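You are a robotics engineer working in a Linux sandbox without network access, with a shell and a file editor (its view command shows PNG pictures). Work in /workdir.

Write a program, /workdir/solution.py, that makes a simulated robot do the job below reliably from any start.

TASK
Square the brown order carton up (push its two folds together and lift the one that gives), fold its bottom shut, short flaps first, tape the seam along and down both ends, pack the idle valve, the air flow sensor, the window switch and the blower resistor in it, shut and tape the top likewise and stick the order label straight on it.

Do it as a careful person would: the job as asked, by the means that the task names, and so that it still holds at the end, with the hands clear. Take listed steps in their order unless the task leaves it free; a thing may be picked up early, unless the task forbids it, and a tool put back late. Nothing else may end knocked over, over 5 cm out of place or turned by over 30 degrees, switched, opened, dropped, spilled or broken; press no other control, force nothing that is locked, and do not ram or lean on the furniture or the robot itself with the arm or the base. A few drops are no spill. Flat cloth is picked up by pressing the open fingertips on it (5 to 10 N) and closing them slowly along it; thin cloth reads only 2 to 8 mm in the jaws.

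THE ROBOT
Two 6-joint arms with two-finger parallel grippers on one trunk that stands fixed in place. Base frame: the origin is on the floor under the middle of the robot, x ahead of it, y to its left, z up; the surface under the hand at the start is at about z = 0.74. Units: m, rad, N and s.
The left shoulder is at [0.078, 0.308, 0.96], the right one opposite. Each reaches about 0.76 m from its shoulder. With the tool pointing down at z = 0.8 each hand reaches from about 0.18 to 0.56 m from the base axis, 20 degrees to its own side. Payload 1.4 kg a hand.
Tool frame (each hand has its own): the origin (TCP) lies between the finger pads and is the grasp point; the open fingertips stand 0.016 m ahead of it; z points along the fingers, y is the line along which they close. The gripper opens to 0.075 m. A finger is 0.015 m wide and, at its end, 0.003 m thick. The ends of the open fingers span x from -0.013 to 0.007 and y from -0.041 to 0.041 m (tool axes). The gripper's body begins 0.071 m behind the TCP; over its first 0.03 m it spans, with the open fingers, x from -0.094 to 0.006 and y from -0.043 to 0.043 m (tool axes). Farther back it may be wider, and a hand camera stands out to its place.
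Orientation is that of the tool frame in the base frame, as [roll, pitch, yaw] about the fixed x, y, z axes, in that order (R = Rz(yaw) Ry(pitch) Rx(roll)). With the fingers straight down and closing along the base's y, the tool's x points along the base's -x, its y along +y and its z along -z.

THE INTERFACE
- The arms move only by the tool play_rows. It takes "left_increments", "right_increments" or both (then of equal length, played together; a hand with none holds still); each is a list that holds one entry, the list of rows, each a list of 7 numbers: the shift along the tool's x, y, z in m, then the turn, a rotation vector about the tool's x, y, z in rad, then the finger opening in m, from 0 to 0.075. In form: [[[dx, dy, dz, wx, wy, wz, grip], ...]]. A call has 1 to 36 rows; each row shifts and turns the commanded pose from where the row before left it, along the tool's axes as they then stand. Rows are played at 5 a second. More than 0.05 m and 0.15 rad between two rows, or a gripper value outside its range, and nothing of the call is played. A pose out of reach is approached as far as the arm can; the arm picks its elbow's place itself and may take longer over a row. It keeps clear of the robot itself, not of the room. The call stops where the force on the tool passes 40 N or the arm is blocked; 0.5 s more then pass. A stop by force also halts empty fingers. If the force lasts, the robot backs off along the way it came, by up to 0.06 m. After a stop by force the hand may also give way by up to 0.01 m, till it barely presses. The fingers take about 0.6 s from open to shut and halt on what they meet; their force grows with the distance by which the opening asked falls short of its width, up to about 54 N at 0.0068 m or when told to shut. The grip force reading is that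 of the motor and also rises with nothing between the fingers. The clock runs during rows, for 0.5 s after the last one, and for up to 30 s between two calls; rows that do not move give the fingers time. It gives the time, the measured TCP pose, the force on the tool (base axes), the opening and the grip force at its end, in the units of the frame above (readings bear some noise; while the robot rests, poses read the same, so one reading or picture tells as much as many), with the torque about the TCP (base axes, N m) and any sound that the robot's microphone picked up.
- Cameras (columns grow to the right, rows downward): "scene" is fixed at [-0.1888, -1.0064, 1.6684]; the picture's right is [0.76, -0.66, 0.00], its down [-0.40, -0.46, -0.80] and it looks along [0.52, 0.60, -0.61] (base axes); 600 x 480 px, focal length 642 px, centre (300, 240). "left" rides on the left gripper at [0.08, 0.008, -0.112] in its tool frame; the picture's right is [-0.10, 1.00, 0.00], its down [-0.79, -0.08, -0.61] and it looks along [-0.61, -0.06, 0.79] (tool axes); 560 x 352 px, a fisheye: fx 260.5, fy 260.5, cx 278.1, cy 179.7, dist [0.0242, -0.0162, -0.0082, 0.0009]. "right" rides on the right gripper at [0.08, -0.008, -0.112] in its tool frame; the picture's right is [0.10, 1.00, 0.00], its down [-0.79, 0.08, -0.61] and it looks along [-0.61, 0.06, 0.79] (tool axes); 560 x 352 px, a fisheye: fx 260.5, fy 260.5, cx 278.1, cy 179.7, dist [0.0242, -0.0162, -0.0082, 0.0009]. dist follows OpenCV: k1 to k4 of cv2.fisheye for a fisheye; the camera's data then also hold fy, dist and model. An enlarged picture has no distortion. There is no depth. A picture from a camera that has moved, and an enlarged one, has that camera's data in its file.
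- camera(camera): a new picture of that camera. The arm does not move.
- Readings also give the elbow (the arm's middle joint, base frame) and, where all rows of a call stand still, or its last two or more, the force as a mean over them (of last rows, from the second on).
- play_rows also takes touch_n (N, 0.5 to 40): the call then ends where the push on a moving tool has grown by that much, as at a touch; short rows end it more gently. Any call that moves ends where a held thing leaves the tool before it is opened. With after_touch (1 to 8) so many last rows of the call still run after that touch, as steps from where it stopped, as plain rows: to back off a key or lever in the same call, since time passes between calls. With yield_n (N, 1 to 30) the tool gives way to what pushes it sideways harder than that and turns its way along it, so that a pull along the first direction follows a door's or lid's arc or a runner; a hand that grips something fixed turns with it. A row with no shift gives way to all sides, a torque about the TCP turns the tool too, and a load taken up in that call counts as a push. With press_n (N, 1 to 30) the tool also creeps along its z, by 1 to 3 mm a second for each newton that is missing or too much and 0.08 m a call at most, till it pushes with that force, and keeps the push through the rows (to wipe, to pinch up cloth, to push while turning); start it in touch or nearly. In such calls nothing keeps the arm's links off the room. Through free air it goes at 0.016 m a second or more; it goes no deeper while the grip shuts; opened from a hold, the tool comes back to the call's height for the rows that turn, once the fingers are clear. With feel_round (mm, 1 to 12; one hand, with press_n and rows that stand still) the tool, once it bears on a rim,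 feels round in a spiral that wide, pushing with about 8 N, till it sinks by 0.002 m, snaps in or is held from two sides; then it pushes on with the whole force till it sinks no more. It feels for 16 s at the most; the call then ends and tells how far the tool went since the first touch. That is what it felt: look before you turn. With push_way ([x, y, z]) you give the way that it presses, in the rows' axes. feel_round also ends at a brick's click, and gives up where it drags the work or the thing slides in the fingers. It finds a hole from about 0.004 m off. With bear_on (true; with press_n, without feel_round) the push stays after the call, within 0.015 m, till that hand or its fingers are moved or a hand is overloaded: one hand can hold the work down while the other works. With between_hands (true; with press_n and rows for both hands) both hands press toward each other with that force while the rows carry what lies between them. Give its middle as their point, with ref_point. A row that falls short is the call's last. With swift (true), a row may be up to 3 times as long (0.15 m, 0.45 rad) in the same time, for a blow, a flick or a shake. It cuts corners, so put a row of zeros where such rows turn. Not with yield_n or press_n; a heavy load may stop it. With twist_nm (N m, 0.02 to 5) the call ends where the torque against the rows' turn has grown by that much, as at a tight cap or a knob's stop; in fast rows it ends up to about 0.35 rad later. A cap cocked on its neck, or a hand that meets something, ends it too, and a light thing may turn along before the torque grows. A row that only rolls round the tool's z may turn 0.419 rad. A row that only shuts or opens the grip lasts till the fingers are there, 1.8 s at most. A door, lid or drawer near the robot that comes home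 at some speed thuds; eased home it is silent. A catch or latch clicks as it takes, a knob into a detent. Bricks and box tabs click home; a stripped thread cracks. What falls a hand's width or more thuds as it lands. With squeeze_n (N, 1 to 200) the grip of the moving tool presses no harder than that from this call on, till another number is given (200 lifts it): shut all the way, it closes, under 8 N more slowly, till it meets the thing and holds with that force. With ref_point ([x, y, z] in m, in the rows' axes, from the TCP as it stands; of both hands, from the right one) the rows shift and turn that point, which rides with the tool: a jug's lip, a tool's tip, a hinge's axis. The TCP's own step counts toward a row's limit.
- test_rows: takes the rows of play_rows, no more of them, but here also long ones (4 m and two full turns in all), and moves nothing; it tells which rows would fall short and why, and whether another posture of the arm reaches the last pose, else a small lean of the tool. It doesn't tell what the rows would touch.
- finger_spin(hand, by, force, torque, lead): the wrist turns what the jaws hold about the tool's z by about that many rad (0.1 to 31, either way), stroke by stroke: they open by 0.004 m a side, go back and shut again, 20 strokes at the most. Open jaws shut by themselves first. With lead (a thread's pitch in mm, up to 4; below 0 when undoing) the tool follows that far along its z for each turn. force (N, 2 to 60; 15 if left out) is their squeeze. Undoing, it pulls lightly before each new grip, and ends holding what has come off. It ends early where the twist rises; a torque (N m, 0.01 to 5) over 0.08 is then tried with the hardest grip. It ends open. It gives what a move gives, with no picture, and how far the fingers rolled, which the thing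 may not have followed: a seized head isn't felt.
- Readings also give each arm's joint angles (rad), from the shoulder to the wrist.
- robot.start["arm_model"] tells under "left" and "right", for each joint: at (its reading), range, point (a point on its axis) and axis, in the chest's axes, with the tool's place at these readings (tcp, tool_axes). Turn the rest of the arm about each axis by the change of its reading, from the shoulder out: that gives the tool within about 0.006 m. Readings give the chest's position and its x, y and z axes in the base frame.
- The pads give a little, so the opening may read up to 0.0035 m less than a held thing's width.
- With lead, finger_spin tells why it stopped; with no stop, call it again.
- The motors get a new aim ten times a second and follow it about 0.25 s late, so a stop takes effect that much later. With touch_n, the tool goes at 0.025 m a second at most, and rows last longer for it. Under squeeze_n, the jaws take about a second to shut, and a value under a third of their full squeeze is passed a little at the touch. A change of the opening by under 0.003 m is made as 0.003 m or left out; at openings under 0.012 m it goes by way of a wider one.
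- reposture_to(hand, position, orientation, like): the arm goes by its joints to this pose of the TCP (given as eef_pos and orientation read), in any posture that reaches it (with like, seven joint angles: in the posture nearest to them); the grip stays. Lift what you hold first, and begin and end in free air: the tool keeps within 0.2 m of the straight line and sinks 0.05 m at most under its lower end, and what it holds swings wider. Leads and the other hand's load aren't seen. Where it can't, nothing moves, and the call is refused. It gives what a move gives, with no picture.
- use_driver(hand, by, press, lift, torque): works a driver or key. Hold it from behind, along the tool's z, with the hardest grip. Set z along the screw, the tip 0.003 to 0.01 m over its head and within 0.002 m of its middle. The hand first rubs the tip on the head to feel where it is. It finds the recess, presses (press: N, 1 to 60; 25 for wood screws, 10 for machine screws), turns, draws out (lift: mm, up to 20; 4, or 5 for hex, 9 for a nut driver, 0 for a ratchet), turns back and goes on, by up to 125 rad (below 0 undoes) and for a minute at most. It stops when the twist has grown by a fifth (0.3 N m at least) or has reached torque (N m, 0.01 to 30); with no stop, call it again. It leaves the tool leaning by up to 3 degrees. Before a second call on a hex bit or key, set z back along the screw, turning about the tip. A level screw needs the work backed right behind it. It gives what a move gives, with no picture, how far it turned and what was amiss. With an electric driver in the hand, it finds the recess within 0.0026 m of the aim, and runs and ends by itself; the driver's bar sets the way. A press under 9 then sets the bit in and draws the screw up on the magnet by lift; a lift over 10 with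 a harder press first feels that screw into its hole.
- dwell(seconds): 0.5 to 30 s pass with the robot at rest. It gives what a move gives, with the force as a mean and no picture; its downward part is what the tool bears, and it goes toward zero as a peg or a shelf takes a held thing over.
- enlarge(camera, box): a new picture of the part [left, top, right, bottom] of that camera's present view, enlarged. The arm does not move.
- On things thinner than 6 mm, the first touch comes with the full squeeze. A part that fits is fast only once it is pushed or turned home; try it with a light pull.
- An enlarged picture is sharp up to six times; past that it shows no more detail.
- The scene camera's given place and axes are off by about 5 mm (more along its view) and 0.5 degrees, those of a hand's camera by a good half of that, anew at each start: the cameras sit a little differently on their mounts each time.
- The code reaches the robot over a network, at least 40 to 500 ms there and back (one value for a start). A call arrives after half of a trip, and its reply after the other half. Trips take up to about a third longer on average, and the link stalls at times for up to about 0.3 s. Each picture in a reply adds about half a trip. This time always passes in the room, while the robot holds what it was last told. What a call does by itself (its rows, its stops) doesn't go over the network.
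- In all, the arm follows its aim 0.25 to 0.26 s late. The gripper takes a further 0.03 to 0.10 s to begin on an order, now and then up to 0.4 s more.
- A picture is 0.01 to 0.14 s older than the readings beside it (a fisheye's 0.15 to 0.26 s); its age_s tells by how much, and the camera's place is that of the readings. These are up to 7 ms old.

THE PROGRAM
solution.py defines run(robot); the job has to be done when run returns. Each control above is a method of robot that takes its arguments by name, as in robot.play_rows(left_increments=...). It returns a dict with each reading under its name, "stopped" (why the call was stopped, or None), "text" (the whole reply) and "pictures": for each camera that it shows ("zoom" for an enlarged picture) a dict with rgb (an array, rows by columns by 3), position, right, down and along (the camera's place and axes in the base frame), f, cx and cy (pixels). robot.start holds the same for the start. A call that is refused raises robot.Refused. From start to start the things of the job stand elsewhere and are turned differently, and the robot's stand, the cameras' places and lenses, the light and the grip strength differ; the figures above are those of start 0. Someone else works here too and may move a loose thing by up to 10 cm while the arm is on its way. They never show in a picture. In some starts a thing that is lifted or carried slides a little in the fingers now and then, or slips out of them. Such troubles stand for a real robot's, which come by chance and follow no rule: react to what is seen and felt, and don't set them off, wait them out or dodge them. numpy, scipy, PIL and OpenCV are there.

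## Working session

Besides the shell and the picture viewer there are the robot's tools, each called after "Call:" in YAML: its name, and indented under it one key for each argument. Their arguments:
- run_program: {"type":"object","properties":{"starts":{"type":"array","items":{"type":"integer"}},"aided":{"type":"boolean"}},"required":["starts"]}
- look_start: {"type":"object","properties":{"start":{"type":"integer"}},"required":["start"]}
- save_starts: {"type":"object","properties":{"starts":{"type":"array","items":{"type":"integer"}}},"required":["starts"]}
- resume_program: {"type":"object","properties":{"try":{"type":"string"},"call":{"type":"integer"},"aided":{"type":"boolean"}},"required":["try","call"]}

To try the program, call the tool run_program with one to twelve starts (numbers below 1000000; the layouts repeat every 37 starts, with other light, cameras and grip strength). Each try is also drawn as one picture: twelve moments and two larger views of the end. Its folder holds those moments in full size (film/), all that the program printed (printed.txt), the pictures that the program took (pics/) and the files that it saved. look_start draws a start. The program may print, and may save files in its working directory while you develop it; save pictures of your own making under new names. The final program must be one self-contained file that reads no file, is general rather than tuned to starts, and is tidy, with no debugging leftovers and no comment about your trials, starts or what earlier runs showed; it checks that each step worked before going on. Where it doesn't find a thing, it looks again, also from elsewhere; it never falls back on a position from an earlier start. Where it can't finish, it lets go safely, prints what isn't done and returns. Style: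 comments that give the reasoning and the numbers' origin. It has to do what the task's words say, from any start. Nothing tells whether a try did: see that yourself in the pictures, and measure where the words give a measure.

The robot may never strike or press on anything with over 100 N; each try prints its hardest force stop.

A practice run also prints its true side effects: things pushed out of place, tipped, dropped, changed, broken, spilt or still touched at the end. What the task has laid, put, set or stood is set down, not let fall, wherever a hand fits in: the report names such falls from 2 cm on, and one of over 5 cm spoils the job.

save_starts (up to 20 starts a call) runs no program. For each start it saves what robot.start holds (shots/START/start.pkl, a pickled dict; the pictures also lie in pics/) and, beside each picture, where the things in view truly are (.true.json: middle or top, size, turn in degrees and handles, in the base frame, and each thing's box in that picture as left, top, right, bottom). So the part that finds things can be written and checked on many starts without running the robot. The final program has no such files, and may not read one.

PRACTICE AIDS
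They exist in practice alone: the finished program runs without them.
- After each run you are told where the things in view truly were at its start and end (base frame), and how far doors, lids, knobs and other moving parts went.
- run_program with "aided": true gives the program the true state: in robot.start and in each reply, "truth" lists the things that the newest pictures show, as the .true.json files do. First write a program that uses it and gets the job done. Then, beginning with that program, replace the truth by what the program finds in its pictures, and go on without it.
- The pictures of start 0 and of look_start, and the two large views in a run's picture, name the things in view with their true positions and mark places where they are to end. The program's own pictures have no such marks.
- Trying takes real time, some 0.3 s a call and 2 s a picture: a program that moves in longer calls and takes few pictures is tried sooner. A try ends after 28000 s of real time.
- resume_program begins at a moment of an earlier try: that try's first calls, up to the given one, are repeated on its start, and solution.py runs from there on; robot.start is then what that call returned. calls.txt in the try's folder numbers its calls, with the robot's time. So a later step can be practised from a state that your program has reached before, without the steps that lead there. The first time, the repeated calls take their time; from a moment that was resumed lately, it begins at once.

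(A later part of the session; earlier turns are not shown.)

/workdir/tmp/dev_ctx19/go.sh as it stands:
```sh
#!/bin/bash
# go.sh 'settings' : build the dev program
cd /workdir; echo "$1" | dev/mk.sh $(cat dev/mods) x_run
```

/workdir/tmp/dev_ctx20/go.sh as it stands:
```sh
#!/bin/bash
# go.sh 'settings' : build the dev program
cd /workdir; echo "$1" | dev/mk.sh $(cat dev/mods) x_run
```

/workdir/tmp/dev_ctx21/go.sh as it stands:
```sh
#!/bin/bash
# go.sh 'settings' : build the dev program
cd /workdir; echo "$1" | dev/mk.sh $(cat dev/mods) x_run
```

```bash
cd /workdir && cat dev/m_erect.py | sed -n 1,202p
```

```text
# ------------------------------------------------------------------ squaring the carton up

# The hinges of the lower and of the raised fold, in the flat carton's frame. It gapes by 2 degrees, which gives a push
# only 3.5 mm of leverage, and each millimetre that a fingertip bears beside a hinge takes half a millimetre of that away.
FOLDS = np.array([[-LONG / 2, 0, 0.003], [LONG / 2 + SHORT, 0, 0.0105]])
FLAT = np.array([(LONG + SHORT) / 2, WALL / 2 + FLAP, 0.012])      # half its length, half its width, and its height
FLAT_TOP = pose((SHORT / 2, 0, FLAT[2]))


def prodding(flat, fold, higher=0.0):
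    """Tool poses with one finger on the table and a corner of the other on a fold, and how unlike the best one each is."""
    inward = -np.sign(fold[0])
    tilt, aside, twist, turned = grid(range(20, 51, 5), range(-55, 56, 5), range(-40, 41, 10), (1, -1)).T
    pointing = inward * np.tan(np.radians(tilt))[:, None] * X + np.tan(np.radians(aside))[:, None] * Y - Z
    R = frame_zy(pointing, turned[:, None] * arm_plane(np.radians(twist))[0])
    corners = RIDGE_START @ np.swapaxes(R, 1, 2)
    corners = np.take_along_axis(corners, np.argsort(-inward * corners[..., :1], 1), 1)
    behind = np.concatenate([corners[:, 1:] - corners[:, :1], RIDGE_WAY @ np.swapaxes(R, 1, 2)], 1)
    sharp = np.degrees(np.arctan2(-inward * behind[..., 0], np.abs(behind[..., 2]))).min(1)
    parting = inward * turned[:, None] * R[:, :, 1]
    opening = (fold[2] + higher + np.minimum(behind[:, :3, 2].min(1), 0)) / np.maximum(parting[:, 2], 0.01)
    liking = (np.maximum(12 - sharp, 0) / 12) ** 2 + (aside / 100) ** 2 + (twist / 80) ** 2 + (np.minimum(opening, 0) / 0.002) ** 2
    good = (liking < 1.5) & (parting[:, 2] > 0.25)
    tips = corners[:, 0] + parting * opening[:, None] / 2
    return (flat @ pose(fold + higher * Z - tips, R))[good], liking[good]


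def fold_arc(flat, angle, radius=SHORT):
    """How the fold that gives has moved when the carton has opened by that angle."""
    return pose(flat[:3, :3] @ (rot(Y, -angle) @ (radius * X) - SHORT * X))


def opened(flat, angle):
    """The carton that lay flat in that frame, opened by that angle."""
    middle = rot(Y, -angle) @ (SHORT / 2 * X) + (0, -WALL / 2, CARD / 2)
    return Carton(flat @ pose(middle, rot(X, 90)), WALL + FLAP, angle - 90)


class Erecting(Shoving):

    gape = 0                                  # degrees by which the carton is open

    def plan_opening(self, flat, higher=0.0):
        """The hand that lifts, its pose on the raised fold, the other's pose on the lower fold, and the cost."""
        along = flat[:3, 0]
        lifter, boxes = RIGHT if along[1] < 0.3 else LEFT, self.boxes("carton")
        options, liking = prodding(flat, FOLDS[0])
        stop, first = self.easiest(other(lifter), options, [pose(-0.008 * along), pose(0.03 * Z - 0.01 * along)], boxes, liking,
                                   touching=4, opening=0, alone=True)
        options, liking = prodding(flat, FOLDS[1], higher)
        lift, second = self.easiest(lifter, options, [fold_arc(flat, angle) for angle in (90, 45, 136)] + [pose(0.01 * along)], boxes, liking,
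                                    touching=4, opening=0.015, alone=True)
        # It cannot rise under the arms' beam. Leaning over, its wall hangs 44 degrees above the table beyond the lower fold.
        wall = at(flat @ pose(FOLDS[0], rot(Y, -136)), grid(np.linspace(0.04, SHORT, 6), np.linspace(-1, 1, 7) * FLAT[1], [0]))
        rising = Box(flat @ FLAT_TOP @ pose(0.06 * Z), -FLAT, FLAT).points()
        room = min(TRUNK[0].distance(rising).min() - 0.015, *(box.distance(wall).min() for box in boxes))
        return lifter, lift, stop, max(first, second) + over(0.015 - room, 0.01)

    def look_for_flat(self):
        points, views = at(self.flat @ FLAT_TOP, Box.SIGNS * FLAT * 1.2), []
        for side in SIDES:
            self.park(side)
        for again in range(3):
            views += [self.look_at(side, points, 0.42, again) for side in SIDES]
            with suppress(Failed):
                return self.find_flat(views)
        raise Failed("the flat carton is not in sight")

    def clear_flat(self):
        """Drag the flat carton to where both hands get at its folds."""
        card = Box(pose(), -FLAT, FLAT * (1, 1, 0))
        hands = Box(pose(), (-FLAT[0] - 0.04, -0.03, 0), (FLAT[0] + 0.04, 0.02, 0))
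        for attempt in range(8):
            top = self.flat @ FLAT_TOP
            yaw = heading(top[:3, 0])
            places = all_standing(np.arange(0.36, 0.55, 0.025), np.arange(-0.45, 0, 0.025), np.clip(yaw, (-100, -115), (-80, -70)), top[2, 3])
            places = places[self.room_round(places, card, 0.07) > 0.012]
            costs = over(0.05 - self.room_round(places, hands, 1), 0.04) + 10 * remoteness(places, top)
            goal = self.better_place(top, places[np.argsort(costs)[:50:2]], lambda place: self.plan_opening(place @ inv(FLAT_TOP))[3], 1.3 + 0.2 * attempt)
            if goal is None:
                return
            # 40 degrees at a time keep the two hands side by side.
            frames = np.array([between(top, goal, t) for t in np.linspace(0, 0.7 / max(apart(top, goal)[1], 0.7), 5)])
            spots = np.array([(-0.04, 0.1, -0.002), (-0.04, -0.1, -0.002)]) @ frames[2, :3, :3]
            self.drag(dict(zip(SIDES, at_each(frames, spots).swapaxes(0, 1))), 6, self.boxes("carton"))
            self.flat = frames[-1] @ inv(FLAT_TOP)
            self.solids["carton"] = flat_boxes(self.flat)
            self.look_for_flat()
            print('  flat now', (self.flat @ FLAT_TOP)[:2, 3].round(3), round(heading(self.flat[:3, 0])))

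    def look_for_sprung(self):
        """A carton that has got away from the fingertips stays part open. Gives by how many degrees."""
        def model(x, y, yaw, angle):
            return opened(self.flat @ standing(x, y, yaw, 0), angle).boxes()

        found, views = np.array([-0.02, 0, 0, 35]), []
        self.solids["carton"] = model(*found) + model(0, 0, 0, 90)
        for again in range(3):
            views += [self.look_at(side, np.vstack(corners_of(self.solids["carton"])), 0.42, again) for side in SIDES]
            for spread in ((0.04, 0.02, 8, 25), (0.008, 0.008, 2, 5)):
                found, match = fit(patches_of(views, "card", at(self.flat, 0.05 * (X + Z)), 0.3), lambda *place: corners_of(model(*place)), found, spread)
            print('  sprung', found, match, truth_line())
            if again and match > 0.9:
                self.flat, self.solids["carton"] = self.flat @ standing(*found[:3], 0), model(*found)
                return found[3]
        raise Failed("the carton does not lie as it should")

    def square_up(self):
        """The hands' height is known to a millimetre or two, so a fold that does not give is tried lower and higher."""
        for higher in (0, -0.0015, 0.0015, -0.0007, 0.0007, -0.003, 0.003, 0):
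            if not self.gape:
                self.clear_flat()
            try:
                if self.gape < 80:
                    self.open_carton(higher)
                self.expect(opened(self.flat, 90))
                return self.find_carton(shear=6)
            except Failed as trouble:
                self.report(trouble); print('MISSED', trouble)
                self.let_go()
            self.carton = None
            if self.gape:
                self.gape = self.look_for_sprung()
            else:
                self.look_for_flat()
        raise Failed("the carton does not open")

    def open_carton(self, higher):
        """One fingertip stands behind the lower fold. The other pushes the raised fold towards it and lifts it."""
        along = self.flat[:3, 0]
        flat = pose(-0.005 * along) @ self.flat            # where it will lie once it is pushed up to the first fingertip
        lifter, lift, stop, cost = self.plan_opening(flat, higher)
        stopper = other(lifter)
        note(self, lifter, [lift], [cost]); note(self, stopper, [stop], [cost])

        def push(angle, force):
            """Gives how much farther apart the fingertips stay than the folds would be."""
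            inward = flat[:3, :3] @ rot(Y, -0.45 * angle) @ -X
            self.line({lifter: fold_arc(flat, angle) @ lift, stopper: stop}, pace=0.004 if angle < 20 else 0.01, rest=3 * (angle < 10),
                      push={lifter: force * inward, stopper: 0.65 * force * along - 0.2 * force * Z})
            trace(self, stopper, angle, 1); trace(self, lifter, angle)
            return (self.arm[lifter].lag - self.arm[stopper].lag) @ along

        def give_up():
            """The fingertips ease off before they part, or they would flick the carton away."""
            self.line({lifter: pose(0.004 * Z) @ lift, stopper: stop}, pace=0.008, push={lifter: -3 * along, stopper: -Z})
            self.line({lifter: [pose(0.012 * along + z * Z) @ lift for z in (0.004, 0.04)], stopper: [stop, pose(0.04 * Z) @ stop]},
                      pace=0.008, push=dict.fromkeys(SIDES, 0 * Z))
            raise Missed("a fingertip has slipped off its fold")

        self.go_both({lifter: pose(0.014 * along + 0.03 * Z) @ lift, stopper: pose(0.03 * Z) @ stop})
        self.set_grip(lifter, 2 * (at(lift, RIDGE_START)[:, 2].min() - self.table) / abs(lift[2, 1]), 1)
        self.settle(*SIDES)
        # A touch tells where the table lies for each hand; the joints give unseen by 0.003 under it.
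        self.line({stopper: stop, lifter: pose(0.014 * along) @ lift}, pace=0.006, rest=2, push=dict.fromkeys(SIDES, -3 * Z))
        trace(self, stopper, 'touch', 1); trace(self, lifter, 'touch')
        lift, stop = pose(min(self.arm[lifter].lag[2] + 0.003, 0) * Z) @ lift, pose(self.arm[stopper].lag[2] * Z) @ stop
        for z, force in ((0.008, 0), (0, 1)):
            self.line({stopper: pose(z * Z) @ stop, lifter: pose(0.014 * along + z * Z) @ lift}, pace=0.003, push=dict.fromkeys(SIDES, -force * Z))
        if self.gape:
            start = fold_arc(flat, self.gape - 1) @ lift
            self.line({lifter: pose(0.02 * along) @ start}, pace=0.012, push={lifter: 0 * Z})
            self.settle(lifter, within=0.001)
            self.line({lifter: start}, pace=0.004)
            push(self.gape - 1, 4)
        else:
            self.line({lifter: lift}, pace=0.004)
            print('gap', self.arm[lifter].grip, self.arm[lifter].gap); trace(self, lifter, 'in', 1)
            # The fold gives from about 10 N on. The arms bend by some 6 mm; more, and a fingertip has slipped off.
            if push(0, 7) < -0.016:
                give_up()
            for angle, force in ((0, 11), (6, 13), (7, 20), (16, 15)):
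                push(angle, force)
            # If the carton has risen flat instead, its folds are now 0.024 farther apart.
            if not -0.026 < push(40, 7) < 0.003:
                give_up()
            self.gape = 40
        self.flat = flat
        for angle in np.linspace(self.gape, 80, 4)[1:]:
            push(angle, 6)
        self.lean_over(lifter, lift, 136, 25)

    def lean_over(self, side, groove, until, seconds):
        """The corners spring back by some 45 degrees, so the carton is held leaning that far past square.
        The fingertip bears down on it, or it would slide away instead."""
        def on_top(angle):
            return pose(0.003 * Z - 0.01 * along) @ fold_arc(self.flat, angle) @ groove

        along = self.flat[:3, 0]
        self.line({side: on_top(92)}, pace=0.004, push={side: -8 * Z - 2 * along})
        trace(self, side, 92)
        if self.arm[side].lag[2] < -0.0135:
            raise Missed("the carton has got away")
        self.line({other(side): pose(0.03 * Z - 0.015 * along) @ self.arm[other(side)].aim}, pace=0.01, push={other(side): 0 * Z})
        self.solids["carton"] = [Box(self.flat, (-0.13, -0.14, 0), (0.15, 0.14, 0.18))]
        self.make_room(side)
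        trace(self, side, 'alone')
        self.line({side: [on_top(angle) for angle in np.linspace(100, until, 5)]}, pace=0.01, push={side: -3 * Z})
        self.wait(seconds)
        trace(self, side, until)
        self.line({side: [on_top(angle) for angle in np.linspace(until, 105, 4)] + [pose(0.035 * Z) @ on_top(95)]}, pace=0.012, push={side: 0 * Z})
```

```bash
cd /workdir && dev/go.sh "LAST=4
_pc=Carrying.plan_carry
def _plan(g,goal):
    global PINCH_OPENING
    print('carton',g.carton.middle.round(2),heading(g.carton.frame[:3,0]))
    for PINCH_OPENING in (0.045,0.065):
        p=_pc(g,goal); cost,side,meet,grip,straight,frames=p; c=g.carton
        q,room=inverse(side,meet); 
        print(PINCH_OPENING,'cost %.1f'%cost,'PLAN_%s_pinch%.1f_room%.2f_crowd%.1f_carry%.1f_rem%.2f_askew%d'%(side[0],min(x[0] for x in g.pinches()),room,crowding(side,q[None],0.065,swept(other(side),[parked(other(side))]))[0],g.strain(side,frames@grip,g.boxes('carton'),opening=0,alone=True)[1].max(),remoteness(frames[-1],goal),np.degrees(apart(meet,c.frame@straight)[1])))
        print({s:min([round(x[0],1) for x in g.pinches() if x[1]==s],default=None) for s in SIDES},[(k,len(v)) for k,v in g.solids.items() if k!='carton'])
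        why(g,side,[meet,pose(0.04*c.frame[:3,2])@meet]+list(frames@grip),g.boxes('carton'),PINCH_OPENING)
    return p
Carrying.plan_carry=_plan
"; timeout 570 python3 dev/dry.py 16 21 -p 2>&1 | grep -v "work cost\|==" | cut -c1-300; grep -n "^TRUNK" -B2 -A4 dev/m_*.py; grep -h "carry_towards\|flat now\|cost here" runs/113_start164/log.txt runs/105_start127/log.txt
```

```text
room 0.72 box1 ball31 25 | room 0.72 box1 ball31 4 | room 1.04 box0 ball32 62 | room 0.79 box0 ball32 62 | room 0.63 box0 ball32 62 | room 0.56 box0 ball32 62 | room 0.66 box0 ball32 62
room 0.72 box1 ball31 25 | room 0.72 box1 ball31 4 | room 1.04 box0 ball32 62 | room 0.79 box0 ball32 62 | room 0.63 box0 ball32 62 | room 0.56 box0 ball32 62 | room 0.66 box0 ball32 62
room 0.19 box12 ball18 -0 | room 0.05 box12 ball18 -3 | room 0.22 box12 ball18 -0 | room 0.41 box0 ball32 62 | room 0.55 box0 ball32 62 | room 0.45 box0 ball32 62 | room 0.31 box0 ball32 62 | room 0.12 box0 ball32 62 | room 0.12 box0 ball32 62
room 0.19 box12 ball18 -0 | room 0.05 box12 ball18 -3 | room 0.22 box12 ball18 -0 | room 0.41 box0 ball32 62 | room 0.55 box0 ball32 62 | room 0.45 box0 ball32 62 | room 0.31 box0 ball32 62 | room 0.12 box0 ball32 62 | room 0.12 box0 ball32 62
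room 0.40 box0 ball32 62 | room 0.40 box0 ball32 62 | room 0.40 box0 ball32 62 | room 0.60 box0 ball32 62 | room 0.86 box0 ball32 62 | room 1.13 box0 ball32 62 | room 0.93 box0 ball32 62 | room 0.63 box12 ball12 57 | room 0.24 box12 ball13 34 | room 0.35 box1 ball26 49
room 0.40 box0 ball32 62 | room 0.40 box0 ball32 62 | room 0.40 box0 ball32 62 | room 0.60 box0 ball32 62 | room 0.86 box0 ball32 62 | room 1.13 box0 ball32 62 | room 0.93 box0 ball32 62 | room 0.63 box1 ball26 58 | room 0.24 box12 ball13 39 | room 0.35 box1 ball26 49
16: lay_guR 3.6, DRAG2:6, workplR 3.9, workplR 3.9, lay_reR 3.1, workplR 2.1, workplR 2.1, carry_R 12.0, workplR 2.2, MISSED(left arm cannot reach in worker>one>let_go) => ok (sim 332 cpu 29)
  handle 0.97 1000.0
  cost here 108.9 best 2.2
  flat now [ 0.385 -0.4  ] -78
  cost here 2.1 best 1.8
gap 0.01771149381697834 0.01771149381697834
gap 0.037000000000000005
gap 0.037000000000000005
carton [ 0.37 -0.31  0.83] -77.99999999992198
0.045 cost 12.0 PLAN_r_pinch4.5_room0.19_crowd0.0_carry2.8_rem0.29_askew15
{'left': None, 'right': np.float64(4.5)} [('trunk', 2), ('sheet', 2), ('feeder', 1), ('parts', 4), ('gun', 3)]
0.065 cost 12.0 PLAN_r_pinch4.5_room0.19_crowd0.0_carry2.8_rem0.29_askew15
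{'left': None, 'right': np.float64(4.5)} [('trunk', 2), ('sheet', 2), ('feeder', 1), ('parts', 4), ('gun', 3)]
carton [ 0.38 -0.17  0.88] -117.99999999992198
0.045 cost 0.8 PLAN_l_pinch0.0_room0.40_crowd0.0_carry0.0_rem0.00_askew0
{'left': np.float64(0.4), 'right': np.float64(0.0)} [('trunk', 2), ('sheet', 2), ('feeder', 1), ('parts', 4), ('gun', 3)]
0.065 cost 0.8 PLAN_l_pinch0.0_room0.40_crowd0.0_carry0.0_rem0.00_askew0
{'left': np.float64(0.4), 'right': np.float64(0.0)} [('trunk', 2), ('sheet', 2), ('feeder', 1), ('parts', 4), ('gun', 3)]
DONE 4

21: carry_L 3.0 => ok (sim 200 cpu 13)
  handle 0.97 1000.0
  cost here 0.9 best 0.9
gap 0.014503752035958719 0.014503752035958719
carton [ 0.35 -0.23  0.82] -81.99999999991799
0.045 cost 3.0 PLAN_l_pinch3.0_room0.72_crowd0.0_carry0.0_rem0.00_askew45
{'left': np.float64(3.0), 'right': None} [('trunk', 2), ('sheet', 2), ('feeder', 1), ('parts', 4), ('gun', 3)]
0.065 cost 3.0 PLAN_l_pinch3.0_room0.72_crowd0.0_carry0.0_rem0.00_askew45
{'left': np.float64(3.0), 'right': None} [('trunk', 2), ('sheet', 2), ('feeder', 1), ('parts', 4), ('gun', 3)]
DONE 4

dev/m_body.py-70-
dev/m_body.py-71-# The beam that carries both arms, and the mast behind them, as the scene camera shows them.
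dev/m_body.py:72:TRUNK = [Box(pose(), (-0.1, -0.44, 0.77), (0.17, 0.44, 0.85)), Box(pose(), (-0.1, -0.07, 0), (0.04, 0.07, 1.7))]
  cost here 108.6 best 1.4
  flat now [ 0.408 -0.399] -79
  cost here 1.5 best 1.5
carry_towards left[   3.48 1045.   1000.  ] [(76, 10, 44), (70, -4, -11)]
carry_towards left[   3.44 1045.   1000.  ] [(76, 10, 44), (70, -4, -11)]
carry_towards right[   3.62 1045.   1000.  ] [(17, -56, -53), (0, -41, -108)]
carry_towards left[   1.48 1030.   1000.  ] [(80, 3, 61), (70, -1, -8)]
  cost here 108.6 best 1.4
  flat now [ 0.408 -0.398] -79
  cost here 1.4 best 1.4
carry_towards left[   4.11 1045.   1000.  ] [(76, 11, 44), (70, -10, -9)]
carry_towards left[   4. 1045. 1000.] [(76, 11, 44), (70, -10, -9)]
carry_towards right[   5.89 1015.   1000.27] [(-50, 69, -45), (6, 30, 110)]
carry_towards right[   2.49 1000.   1000.14] [(17, 11, -32), (18, -9, 24)]
carry_towards right[   0.04 1000.   1000.  ] [(20, 0, 0), (14, -15, 46)]
  cost here 165.3 best 0.7
  cost here 2.4 best 0.6
  cost here 0.4 best 0.4
carry_towards right[   2.53 1000.   1000.  ] [(0, 0, 74), (0, 0, 49)]
  cost here 24.4 best 1.8
  cost here 1.3 best 1.3
```

```bash
cd /workdir && diff -r tmp/dev_ctx21 dev | grep -v "^Only\|^Binary" ; python3 dev/strip.py solution.py && wc solution.py && python3 -c "import ast;ast.parse(open('solution.py').read())" && grep -n "def find_slide" -A10 solution.py && grep -n "TRACE\|DRY\|truth\|open(\|imwrite" solution.py; cp solution.py tmp/final_B.py
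```

```text
diff -r tmp/dev_ctx21/m_carry.py dev/m_carry.py
3a4,6
> PINCH_OPENING = 0.065                         # jaws that meet a flap 45 degrees askew then pass its edge by 0.01
> 
> 
30,31c33,34
<                 costs = np.maximum(*(self.strain(side, pose(back * carton.frame[:3, 2]) @ meets, boxes, opening=0.045, alone=True)[1]
<                                      for back in (0, 0.04)))
---
>                 q, costs = self.strain(side, np.array([meets, pose(0.04 * carton.frame[:3, 2]) @ meets]), boxes, opening=PINCH_OPENING, alone=True)
>                 costs = costs.max(0) + crowding(side, q[0], PINCH_OPENING, swept(other(side), [parked(other(side))]))
59a63
>         before = pose(0.04 * carton.frame[:3, 2]) @ meet
61c65
<         self.go(side, pose(0.04 * carton.frame[:3, 2]) @ meet, 0.045)
---
>         self.go(side, before, PINCH_OPENING)
66c70
<         self.set_grip(side, gap, 2, squeeze_n=30)
---
>         self.set_grip(side, gap, 3, squeeze_n=30)
68c72,76
<         self.grasp(side, (CARD / 4, 3 * CARD), 30)
---
>         try:
>             self.grasp(side, (CARD / 4, 3 * CARD), 30)
>         except Missed:                        # going straight up, the lower finger would hook the carton
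>             self.line({side: [meet, before]}, pace=0.012)
>             raise
diff -r tmp/dev_ctx21/m_plan.py dev/m_plan.py
52a53,57
> def parked(side):
>     """The pose of an idle hand: drawn in and turned outward, high above the table."""
>     return forward(side, np.radians([-5 if side == LEFT else -35, -15, 85, 75, 0, 0]))
> 
> 
192,195c197,198
<         """Drawn in and turned outward, high above the table."""
<         T = forward(side, np.radians([-5 if side == LEFT else -35, -15, 85, 75, 0, 0]))
<         if apart(T, self.arm[side].aim)[0] > 0.01:
<             self.go(side, T)
---
>         if apart(parked(side), self.arm[side].aim)[0] > 0.01:
>             self.go(side, parked(side))
diff -r tmp/dev_ctx21/m_tape.py dev/m_tape.py
217a218,226
>     def find_slide(self):
>         """How the carton has slid aside while it was pressed shut, as the left hand sees it from above its seam."""
>         carton, axes = self.carton, self.carton.frame[:3, :2]
>         corners = np.array(corners_of(carton.boxes(**SHUT)))
>         patches = patches_of([self.look(LEFT)], "card", carton.middle, 0.25)
>         slide, match = fit(patches, lambda *slide: corners + axes @ slide, np.zeros(2), (0.012, 0.015))
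>         print('  slide', (slide * 1000).round(), '%.2f' % match)
>         return pose((match > 0.85) * slide[1].clip(-0.03, 0.03) * axes[:, 1])
> 
220c229
<         straight down, so that the carton stays put. Then the left takes over, with a finger on each flap."""
---
>         straight down, so that the carton slides little. Then the left takes over, with a finger on each flap."""
234a244
>         T = self.find_slide() @ T
diff -r tmp/dev_ctx21/stubs.py dev/stubs.py
61a62
> Job.find_slide=lambda g:pose()
undefined set()
never used set() set()
2832 lines; longest 120 ; over 140: 0 ; over 120: 0
  2831  18314 151730 solution.py
2293:    def find_slide(self):
2294-        """How the carton has slid aside while it was pressed shut, as the left hand sees it from above its seam."""
2295-        carton, axes = self.carton, self.carton.frame[:3, :2]
2296-        corners = np.array(corners_of(carton.boxes(**SHUT)))
2297-        patches = patches_of([self.look(LEFT)], "card", carton.middle, 0.25)
2298-        slide, match = fit(patches, lambda *slide: corners + axes @ slide, np.zeros(2), (0.012, 0.015))
2299-        return pose((match > 0.85) * slide[1].clip(-0.03, 0.03) * axes[:, 1])
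2300-
2301-    def hold_flaps(self):
2302-        """The long flaps spring back to 45 degrees. The right hand lays its fingers across both edges and presses
2303-        straight down, so that the carton slides little. Then the left takes over, with a finger on each flap."""
```

Call:
run_program:
  starts: [165,166,167,168,169,170,171,172,173,174,175,176]
  aided: false

```text
start 165: the program ran to its end; ended at 1529 s after 686 calls; force stops 0; side effects: none; picture: runs/115_start165/film.png
truly, at the start (base frame, m): brown order carton middle [0.366, -0.083, 0.747], turned -74.0 degrees; idle valve middle [0.588, 0.187, 0.763], turned -16.0 degrees; brown order carton inside top [0.323, -0.096, 0.834], turned -74.0 degrees; air flow sensor middle [0.303, 0.08, 0.758], turned 30.0 degrees; window switch middle [0.339, 0.28, 0.761], turned 52.0 degrees; blower resistor middle [0.248, 0.209, 0.76], turned 161.0 degrees; order label middle [0.464, 0.338, 0.82], turned -104.0 degrees; brown order carton left bottom flap middle [0.27, -0.074, 0.754], turned to 0.0 degrees (shut 90.0, open 0.0); brown order carton front bottom flap middle [0.275, -0.109, 0.747], turned to 0.0 degrees (shut 90.0, open 0.0); brown order carton left wall middle [0.356, -0.05, 0.754], turned to 2.0 degrees (shut 90.0, open 0.0); label feeder middle [0.489, 0.331, 0.783], turned -104.0 degrees; brown order carton left top flap middle [0.443, -0.025, 0.754], turned to 0.0 degrees (shut 90.0, open 0.0); brown order carton front top flap middle [0.456, -0.058, 0.747], turned to 0.0 degrees (shut 90.0, open 0.0); brown order carton back bottom flap middle [0.321, -0.272, 0.757], turned to 0.0 degrees (shut 90.0, open 0.0); brown order carton back wall middle [0.412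, -0.247, 0.757], turned to 178.0 degrees (shut 90.0, open 0.0); brown order carton right bottom flap middle [0.335, -0.305, 0.75], turned to -0.0 degrees (shut 90.0, open 0.0)
truly, at the end (base frame, m): brown order carton middle [0.573, -0.047, 0.798], turned -40.0 degrees; order label middle [0.543, -0.077, 0.85], turned -132.0 degrees; label feeder middle [0.489, 0.331, 0.783], turned -104.0 degrees
truly, parts that move: brown order carton left bottom flap turns from 90 (shut) to 0 (open) degrees: 0 at the start, 0 to 117.7 on the way, 89.7 at the end; brown order carton front bottom flap turns from 90 (shut) to 0 (open) degrees: 0 at the start, -3 to 90.4 on the way, 90 at the end; brown order carton left wall turns from 90 (shut) to 0 (open) degrees: 2 at the start, 2 to 135 on the way, 89.3 at the end; brown order carton left top flap turns from 90 (shut) to 0 (open) degrees: 0 at the start, 0 to 109.5 on the way, 89.9 at the end; brown order carton front top flap turns from 90 (shut) to 0 (open) degrees: 0 at the start, -2.1 to 90.3 on the way, 90.2 at the end; brown order carton back bottom flap turns from 90 (shut) to 0 (open) degrees: 0 at the start, -8.4 to 90.3 on the way, 90 at the end; brown order carton back wall turns from 90 (shut) to 0 (open) degrees: 178 at the start, 45 to 178 on the way, 90.7 at the end; brown order carton right bottom flap turns from 90 (shut) to 0 (open) degrees: -0 at the start, -1.3 to 156.8 on the way, 89.7 at the end
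   51 s: done finding the things
  112 s: done making room
  237 s: done squaring the carton up
  284 s: done standing it up
  436 s: done folding the bottom
  595 s: done taping the bottom
  677 s: done turning it over
 1029 s: done packing the parts
 1173 s: done folding the top
 1327 s: done taping the top
 1372 s: done putting the tape gun back
 1443 s: done laying the label on
 1518 s: done pressing the label down

start 166: the program ran to its end; ended at 1646 s after 699 calls; force stops 0; side effects: none; picture: runs/115_start166/film.png
truly, at the start (base frame, m): brown order carton middle [0.475, -0.267, 0.748], turned -96.0 degrees; idle valve middle [0.535, -0.014, 0.765], turned -106.0 degrees; brown order carton inside top [0.43, -0.263, 0.835], turned -96.0 degrees; air flow sensor middle [0.41, -0.035, 0.76], turned 12.0 degrees; window switch middle [0.506, 0.133, 0.762], turned 132.0 degrees; blower resistor middle [0.595, 0.094, 0.762], turned -104.0 degrees; order label middle [0.697, -0.081, 0.822], turned -94.0 degrees; brown order carton front bottom flap middle [0.382, -0.258, 0.748], turned to 0.0 degrees (shut 90.0, open 0.0); brown order carton left bottom flap middle [0.389, -0.223, 0.755], turned to 0.0 degrees (shut 90.0, open 0.0); brown order carton back bottom flap middle [0.364, -0.427, 0.758], turned to 0.0 degrees (shut 90.0, open 0.0); brown order carton left wall middle [0.479, -0.233, 0.755], turned to 2.0 degrees (shut 90.0, open 0.0); brown order carton back wall middle [0.457, -0.436, 0.758], turned to 178.0 degrees (shut 90.0, open 0.0); brown order carton left top flap middle [0.568, -0.242, 0.755], turned to 0.0 degrees (shut 90.0, open 0.0); brown order carton front top flap middle [0.568, -0.277, 0.748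], turned to 0.0 degrees (shut 90.0, open 0.0); brown order carton back top flap middle [0.55, -0.446, 0.758], turned to 0.0 degrees (shut 90.0, open 0.0); red tape gun middle [0.42, -0.625, 0.776], turned 7.0 degrees
truly, at the end (base frame, m): brown order carton middle [0.56, -0.189, 0.799], turned -57.0 degrees; order label middle [0.527, -0.21, 0.852], turned -145.0 degrees; brown order carton back top flap middle [0.45, -0.259, 0.85], turned to 90.2 degrees (shut 90.0, open 0.0); brown order carton back wall middle [0.414, -0.282, 0.799], turned to 89.2 degrees (shut 90.0, open 0.0); brown order carton right top flap middle [0.531, -0.301, 0.846], turned to 89.9 degrees (shut 90.0, open 0.0); brown order carton left top flap middle [0.443, -0.17, 0.846], turned to 89.9 degrees (shut 90.0, open 0.0); red tape gun middle [0.421, -0.631, 0.776], turned 9.0 degrees; brown order carton front top flap middle [0.524, -0.213, 0.85], turned to 90.2 degrees (shut 90.0, open 0.0); brown order carton right wall middle [0.554, -0.337, 0.799], turned to 90.8 degrees (shut 90.0, open 0.0)
truly, parts that move: brown order carton front bottom flap turns from 90 (shut) to 0 (open) degrees: 0 at the start, -1.5 to 90.3 on the way, 90 at the end; brown order carton left bottom flap turns from 90 (shut) to 0 (open) degrees: 0 at the start, 0 to 119.9 on the way, 89.7 at the end; brown order carton back bottom flap turns from 90 (shut) to 0 (open) degrees: 0 at the start, -7.6 to 90.3 on the way, 90 at the end; brown order carton left wall turns from 90 (shut) to 0 (open) degrees: 2 at the start, 2 to 135 on the way, 90.8 at the end; brown order carton back wall turns from 90 (shut) to 0 (open) degrees: 178 at the start, 45 to 178 on the way, 89.2 at the end; brown order carton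 left top flap turns from 90 (shut) to 0 (open) degrees: 0 at the start, -0.2 to 112.5 on the way, 89.9 at the end; brown order carton front top flap turns from 90 (shut) to 0 (open) degrees: 0 at the start, -0.5 to 90.3 on the way, 90.2 at the end; brown order carton back top flap turns from 90 (shut) to 0 (open) degrees: 0 at the start, -4 to 90.3 on the way, 90.2 at the end
   52 s: done finding the things
  114 s: done making room
  202 s: done squaring the carton up
  254 s: done standing it up
  424 s: done folding the bottom
  591 s: done taping the bottom
  695 s: done turning it over
 1115 s: done packing the parts
 1258 s: done folding the top
 1426 s: done taping the top
 1478 s: done putting the tape gun back
 1554 s: done laying the label on
 1633 s: done pressing the label down

start 167: the program ran to its end; ended at 1605 s after 733 calls; force stops 0; side effects: none; picture: runs/115_start167/film.png
truly, at the start (base frame, m): brown order carton middle [0.523, -0.104, 0.746], turned -87.0 degrees; idle valve middle [0.42, 0.23, 0.762], turned 153.0 degrees; brown order carton inside top [0.479, -0.106, 0.833], turned -87.0 degrees; air flow sensor middle [0.307, 0.01, 0.757], turned 21.0 degrees; window switch middle [0.438, 0.136, 0.76], turned -154.0 degrees; blower resistor middle [0.316, 0.129, 0.759], turned 31.0 degrees; order label middle [0.625, 0.144, 0.819], turned -74.0 degrees; brown order carton left bottom flap middle [0.432, -0.073, 0.753], turned to 0.0 degrees (shut 90.0, open 0.0); brown order carton front bottom flap middle [0.43, -0.108, 0.746], turned to 0.0 degrees (shut 90.0, open 0.0); brown order carton back bottom flap middle [0.438, -0.278, 0.756], turned to 0.0 degrees (shut 90.0, open 0.0); brown order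 carton left wall middle [0.522, -0.069, 0.753], turned to 2.0 degrees (shut 90.0, open 0.0); brown order carton right bottom flap middle [0.444, -0.313, 0.749], turned to -0.0 degrees (shut 90.0, open 0.0); brown order carton back wall middle [0.532, -0.273, 0.756], turned to 178.0 degrees (shut 90.0, open 0.0); brown order carton left top flap middle [0.612, -0.064, 0.753], turned to 0.0 degrees (shut 90.0, open 0.0); brown order carton front top flap middle [0.617, -0.099, 0.746], turned to 0.0 degrees (shut 90.0, open 0.0); brown order carton back top flap middle [0.626, -0.269, 0.756], turned to 0.0 degrees (shut 90.0, open 0.0)
truly, at the end (base frame, m): order label middle [0.433, -0.24, 0.849], turned -138.0 degrees; brown order carton back top flap middle [0.432, -0.24, 0.847], turned to 90.2 degrees (shut 90.0, open 0.0); brown order carton back wall middle [0.4, -0.268, 0.796], turned to 91.0 degrees (shut 90.0, open 0.0); brown order carton right top flap middle [0.515, -0.27, 0.843], turned to 89.9 degrees (shut 90.0, open 0.0); brown order carton left top flap middle [0.413, -0.15, 0.843], turned to 89.9 degrees (shut 90.0, open 0.0); red tape gun middle [0.481, -0.568, 0.773], turned 6.0 degrees; brown order carton front top flap middle [0.496, -0.18, 0.847], turned to 90.1 degrees (shut 90.0, open 0.0); brown order carton right wall middle [0.544, -0.302, 0.796], turned to 89.0 degrees (shut 90.0, open 0.0)
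truly, parts that move: brown order carton left bottom flap turns from 90 (shut) to 0 (open) degrees: 0 at the start, 0 to 122.1 on the way, 89.7 at the end; brown order carton front bottom flap turns from 90 (shut) to 0 (open) degrees: 0 at the start, -4.7 to 90.4 on the way, 90 at the end; brown order carton back bottom flap turns from 90 (shut) to 0 (open) degrees: 0 at the start, -8.1 to 90.3 on the way, 90 at the end; brown order carton left wall turns from 90 (shut) to 0 (open) degrees: 2 at the start, 2 to 135 on the way, 89 at the end; brown order carton right bottom flap turns from 90 (shut) to 0 (open) degrees: -0 at the start, -1.2 to 156.2 on the way, 89.7 at the end; brown order carton back wall turns from 90 (shut) to 0 (open) degrees: 178 at the start, 45 to 178 on the way, 91 at the end; brown order carton left top flap turns from 90 (shut) to 0 (open) degrees: 0 at the start, 0 to 116.6 on the way, 89.9 at the end; brown order carton front top flap turns from 90 (shut) to 0 (open) degrees: 0 at the start, -2.3 to 90.3 on the way, 90.1 at the end
   48 s: done finding the things
  102 s: done making room
  170 s: a fingertip has slipped off its fold
  315 s: done squaring the carton up
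  360 s: done standing it up
  532 s: done folding the bottom
  686 s: done taping the bottom
  806 s: done turning it over
 1108 s: done packing the parts
 1268 s: done folding the top
 1421 s: done taping the top
 1464 s: done putting the tape gun back
 1526 s: done laying the label on
 1595 s: done pressing the label down

start 168: the program ran to its end; ended at 1692 s after 733 calls; force stops 0; side effects: idle valve was let fall 2 cm into its place; picture: runs/115_start168/film.png
truly, at the start (base frame, m): brown order carton middle [0.519, -0.246, 0.744], turned -87.0 degrees; idle valve middle [0.554, 0.025, 0.76], turned 127.0 degrees; brown order carton inside top [0.475, -0.248, 0.831], turned -87.0 degrees; air flow sensor middle [0.643, 0.179, 0.755], turned -126.0 degrees; window switch middle [0.443, 0.12, 0.758], turned -14.0 degrees; blower resistor middle [0.409, 0.038, 0.757], turned -79.0 degrees; order label middle [0.734, 0.016, 0.817], turned -127.0 degrees; brown order carton left bottom flap middle [0.428, -0.215, 0.751], turned to 0.0 degrees (shut 90.0, open 0.0); brown order carton front bottom flap middle [0.426, -0.251, 0.744], turned to 0.0 degrees (shut 90.0, open 0.0); brown order carton left wall middle [0.518, -0.211, 0.751], turned to 2.0 degrees (shut 90.0, open 0.0); brown order carton back bottom flap middle [0.434, -0.42, 0.754], turned to 0.0 degrees (shut 90.0, open 0.0); brown order carton left top flap middle [0.607, -0.206, 0.751], turned to 0.0 degrees (shut 90.0, open 0.0); brown order carton back wall middle [0.528, -0.416, 0.754], turned to 178.0 degrees (shut 90.0, open 0.0); brown order carton front top flap middle [0.613, -0.241, 0.744], turned to 0.0 degrees (shut 90.0, open 0.0); brown order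 carton back top flap middle [0.622, -0.411, 0.754], turned to 0.0 degrees (shut 90.0, open 0.0)
truly, at the end (base frame, m): brown order carton middle [0.57, -0.135, 0.794], turned -44.0 degrees; order label middle [0.483, -0.228, 0.847], turned -134.0 degrees; brown order carton back top flap middle [0.478, -0.228, 0.845], turned to 90.2 degrees (shut 90.0, open 0.0); brown order carton back wall middle [0.447, -0.259, 0.794], turned to 89.7 degrees (shut 90.0, open 0.0)
truly, parts that move: brown order carton left bottom flap turns from 90 (shut) to 0 (open) degrees: 0 at the start, 0 to 119.3 on the way, 89.7 at the end; brown order carton front bottom flap turns from 90 (shut) to 0 (open) degrees: 0 at the start, -2.8 to 90.3 on the way, 90 at the end; brown order carton left wall turns from 90 (shut) to 0 (open) degrees: 2 at the start, 2 to 135 on the way, 90.3 at the end; brown order carton back bottom flap turns from 90 (shut) to 0 (open) degrees: 0 at the start, -2.4 to 90.3 on the way, 90 at the end; brown order carton left top flap turns from 90 (shut) to 0 (open) degrees: 0 at the start, 0 to 118.2 on the way, 89.9 at the end; brown order carton back wall turns from 90 (shut) to 0 (open) degrees: 178 at the start, 45 to 178 on the way, 89.7 at the end; brown order carton front top flap turns from 90 (shut) to 0 (open) degrees: 0 at the start, -2 to 90.3 on the way, 90.1 at the end; brown order carton back top flap turns from 90 (shut) to 0 (open) degrees: 0 at the start, -3.6 to 90.3 on the way, 90.2 at the end
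   52 s: done finding the things
  116 s: done making room
  201 s: done squaring the carton up
  249 s: done standing it up
  405 s: done folding the bottom
  603 s: done taping the bottom
  720 s: done turning it over
  985 s: the right jaws have not got the thing (gap 0.0000 m)
 1156 s: done packing the parts
 1317 s: done folding the top
 1484 s: done taping the top
 1532 s: done putting the tape gun back
 1600 s: done laying the label on
 1678 s: done pressing the label down

start 169: the program ran to its end; ended at 1575 s after 673 calls; force stops 1, the hardest at 45 N; side effects: none; picture: runs/115_start169/film.png
truly, at the start (base frame, m): brown order carton middle [0.349, -0.233, 0.741], turned -82.0 degrees; idle valve middle [0.349, 0.17, 0.757], turned -19.0 degrees; brown order carton inside top [0.304, -0.239, 0.827], turned -82.0 degrees; air flow sensor middle [0.427, -0.008, 0.752], turned 25.0 degrees; window switch middle [0.324, -0.001, 0.754], turned 105.0 degrees; blower resistor middle [0.457, 0.177, 0.754], turned 77.0 degrees; order label middle [0.581, 0.056, 0.814], turned -90.0 degrees; brown order carton left bottom flap middle [0.255, -0.211, 0.748], turned to 0.0 degrees (shut 90.0, open 0.0); brown order carton left wall middle [0.344, -0.198, 0.748], turned to 2.0 degrees (shut 90.0, open 0.0); brown order carton front bottom flap middle [0.256, -0.247, 0.741], turned to 0.0 degrees (shut 90.0, open 0.0); brown order carton left top flap middle [0.433, -0.185, 0.748], turned to 0.0 degrees (shut 90.0, open 0.0); brown order carton front top flap middle [0.441, -0.22, 0.741], turned to 0.0 degrees (shut 90.0, open 0.0); brown order carton back bottom flap middle [0.28, -0.415, 0.75], turned to 0.0 degrees (shut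 90.0, open 0.0); brown order carton back wall middle [0.373, -0.401, 0.75], turned to 178.0 degrees (shut 90.0, open 0.0); brown order carton back top flap middle [0.466, -0.388, 0.75], turned to 0.0 degrees (shut 90.0, open 0.0); leaflet middle [0.71, -0.271, 0.872], turned -87.0 degrees
truly, at the end (base frame, m): brown order carton middle [0.495, -0.213, 0.791], turned -64.0 degrees; order label middle [0.376, -0.274, 0.844], turned -154.0 degrees; brown order carton back top flap middle [0.378, -0.272, 0.842], turned to 90.2 degrees (shut 90.0, open 0.0); brown order carton right top flap middle [0.452, -0.322, 0.838], turned to 90.7 degrees (shut 90.0, open 0.0); brown order carton back wall middle [0.339, -0.291, 0.791], turned to 90.1 degrees (shut 90.0, open 0.0); brown order carton right wall middle [0.471, -0.361, 0.791], turned to 89.9 degrees (shut 90.0, open 0.0); brown order carton front top flap middle [0.456, -0.233, 0.842], turned to 90.2 degrees (shut 90.0, open 0.0); brown order carton left top flap middle [0.382, -0.182, 0.838], turned to 89.9 degrees (shut 90.0, open 0.0)
truly, parts that move: brown order carton left bottom flap turns from 90 (shut) to 0 (open) degrees: 0 at the start, 0 to 116.1 on the way, 89.7 at the end; brown order carton left wall turns from 90 (shut) to 0 (open) degrees: 2 at the start, 2 to 135 on the way, 89.9 at the end; brown order carton front bottom flap turns from 90 (shut) to 0 (open) degrees: 0 at the start, -3.7 to 90.4 on the way, 90 at the end; brown order carton left top flap turns from 90 (shut) to 0 (open) degrees: 0 at the start, 0 to 121.5 on the way, 89.9 at the end; brown order carton front top flap turns from 90 (shut) to 0 (open) degrees: 0 at the start, -0.8 to 90.3 on the way, 90.2 at the end;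 brown order carton back bottom flap turns from 90 (shut) to 0 (open) degrees: 0 at the start, -24.6 to 90.3 on the way, 90 at the end; brown order carton back wall turns from 90 (shut) to 0 (open) degrees: 178 at the start, 45 to 178 on the way, 90.1 at the end; brown order carton back top flap turns from 90 (shut) to 0 (open) degrees: 0 at the start, -3.7 to 90.3 on the way, 90.2 at the end
   49 s: done finding the things
   49 s: done making room
  143 s: done squaring the carton up
  186 s: done standing it up
  381 s: stopped in row 4 (right hand): the force on the tool passed its limit at 45 N (the readings are from after the stop); the commanded pose is now the measured one
  455 s: done folding the bottom
  648 s: done taping the bottom
  759 s: done turning it over
 1035 s: done packing the parts
 1211 s: done folding the top
 1407 s: done taping the top
 1420 s: done putting the tape gun back
 1492 s: done laying the label on
 1563 s: done pressing the label down

start 170: the program ran to its end; ended at 1712 s after 780 calls; force stops 0; side effects: none; picture: runs/115_start170/film.png
truly, at the start (base frame, m): brown order carton middle [0.395, -0.124, 0.744], turned -78.0 degrees; idle valve middle [0.5, 0.14, 0.761], turned -130.0 degrees; brown order carton inside top [0.352, -0.134, 0.831], turned -78.0 degrees; air flow sensor middle [0.336, 0.143, 0.756], turned -90.0 degrees; window switch middle [0.269, 0.275, 0.758], turned 55.0 degrees; blower resistor middle [0.437, 0.235, 0.758], turned -71.0 degrees; order label middle [0.617, 0.082, 0.818], turned -79.0 degrees; brown order carton left bottom flap middle [0.3, -0.109, 0.751], turned to 0.0 degrees (shut 90.0, open 0.0); brown order carton front bottom flap middle [0.303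, -0.144, 0.744], turned to 0.0 degrees (shut 90.0, open 0.0); brown order carton left wall middle [0.388, -0.09, 0.751], turned to 2.0 degrees (shut 90.0, open 0.0); brown order carton back bottom flap middle [0.339, -0.31, 0.754], turned to 0.0 degrees (shut 90.0, open 0.0); brown order carton left top flap middle [0.476, -0.071, 0.751], turned to 0.0 degrees (shut 90.0, open 0.0); brown order carton front top flap middle [0.487, -0.105, 0.744], turned to 0.0 degrees (shut 90.0, open 0.0); brown order carton back wall middle [0.431, -0.29, 0.754], turned to 178.0 degrees (shut 90.0, open 0.0); brown order carton back top flap middle [0.523, -0.271, 0.754], turned to 0.0 degrees (shut 90.0, open 0.0)
truly, at the end (base frame, m): brown order carton middle [0.517, -0.102, 0.795], turned -39.0 degrees; order label middle [0.436, -0.202, 0.847], turned -130.0 degrees; brown order carton back top flap middle [0.431, -0.201, 0.845], turned to 90.2 degrees (shut 90.0, open 0.0); brown order carton back wall middle [0.404, -0.234, 0.795], turned to 88.7 degrees (shut 90.0, open 0.0)
truly, parts that move: brown order carton left bottom flap turns from 90 (shut) to 0 (open) degrees: 0 at the start, 0 to 120.6 on the way, 89.7 at the end; brown order carton front bottom flap turns from 90 (shut) to 0 (open) degrees: 0 at the start, -1.7 to 90.4 on the way, 90 at the end; brown order carton left wall turns from 90 (shut) to 0 (open) degrees: 2 at the start, 2 to 135 on the way, 91.3 at the end; brown order carton back bottom flap turns from 90 (shut) to 0 (open) degrees: 0 at the start, -19.2 to 90.3 on the way, 90 at the end; brown order carton left top flap turns from 90 (shut) to 0 (open) degrees: 0 at the start, 0 to 126.9 on the way, 90 at the end; brown order carton front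 top flap turns from 90 (shut) to 0 (open) degrees: 0 at the start, -5.8 to 90.3 on the way, 90.2 at the end; brown order carton back wall turns from 90 (shut) to 0 (open) degrees: 178 at the start, 45 to 178 on the way, 88.7 at the end; brown order carton back top flap turns from 90 (shut) to 0 (open) degrees: 0 at the start, -3.5 to 90.3 on the way, 90.2 at the end
   48 s: done finding the things
   48 s: done making room
  135 s: done squaring the carton up
  179 s: done standing it up
  329 s: done folding the bottom
  515 s: done taping the bottom
  637 s: done turning it over
 1020 s: done packing the parts
 1151 s: the right long flap is stuck
 1362 s: done folding the top
 1513 s: done taping the top
 1558 s: done putting the tape gun back
 1630 s: done laying the label on
 1702 s: done pressing the label down

start 171: the program ran to its end; ended at 1664 s after 708 calls; force stops 0; side effects: none; picture: runs/115_start171/film.png
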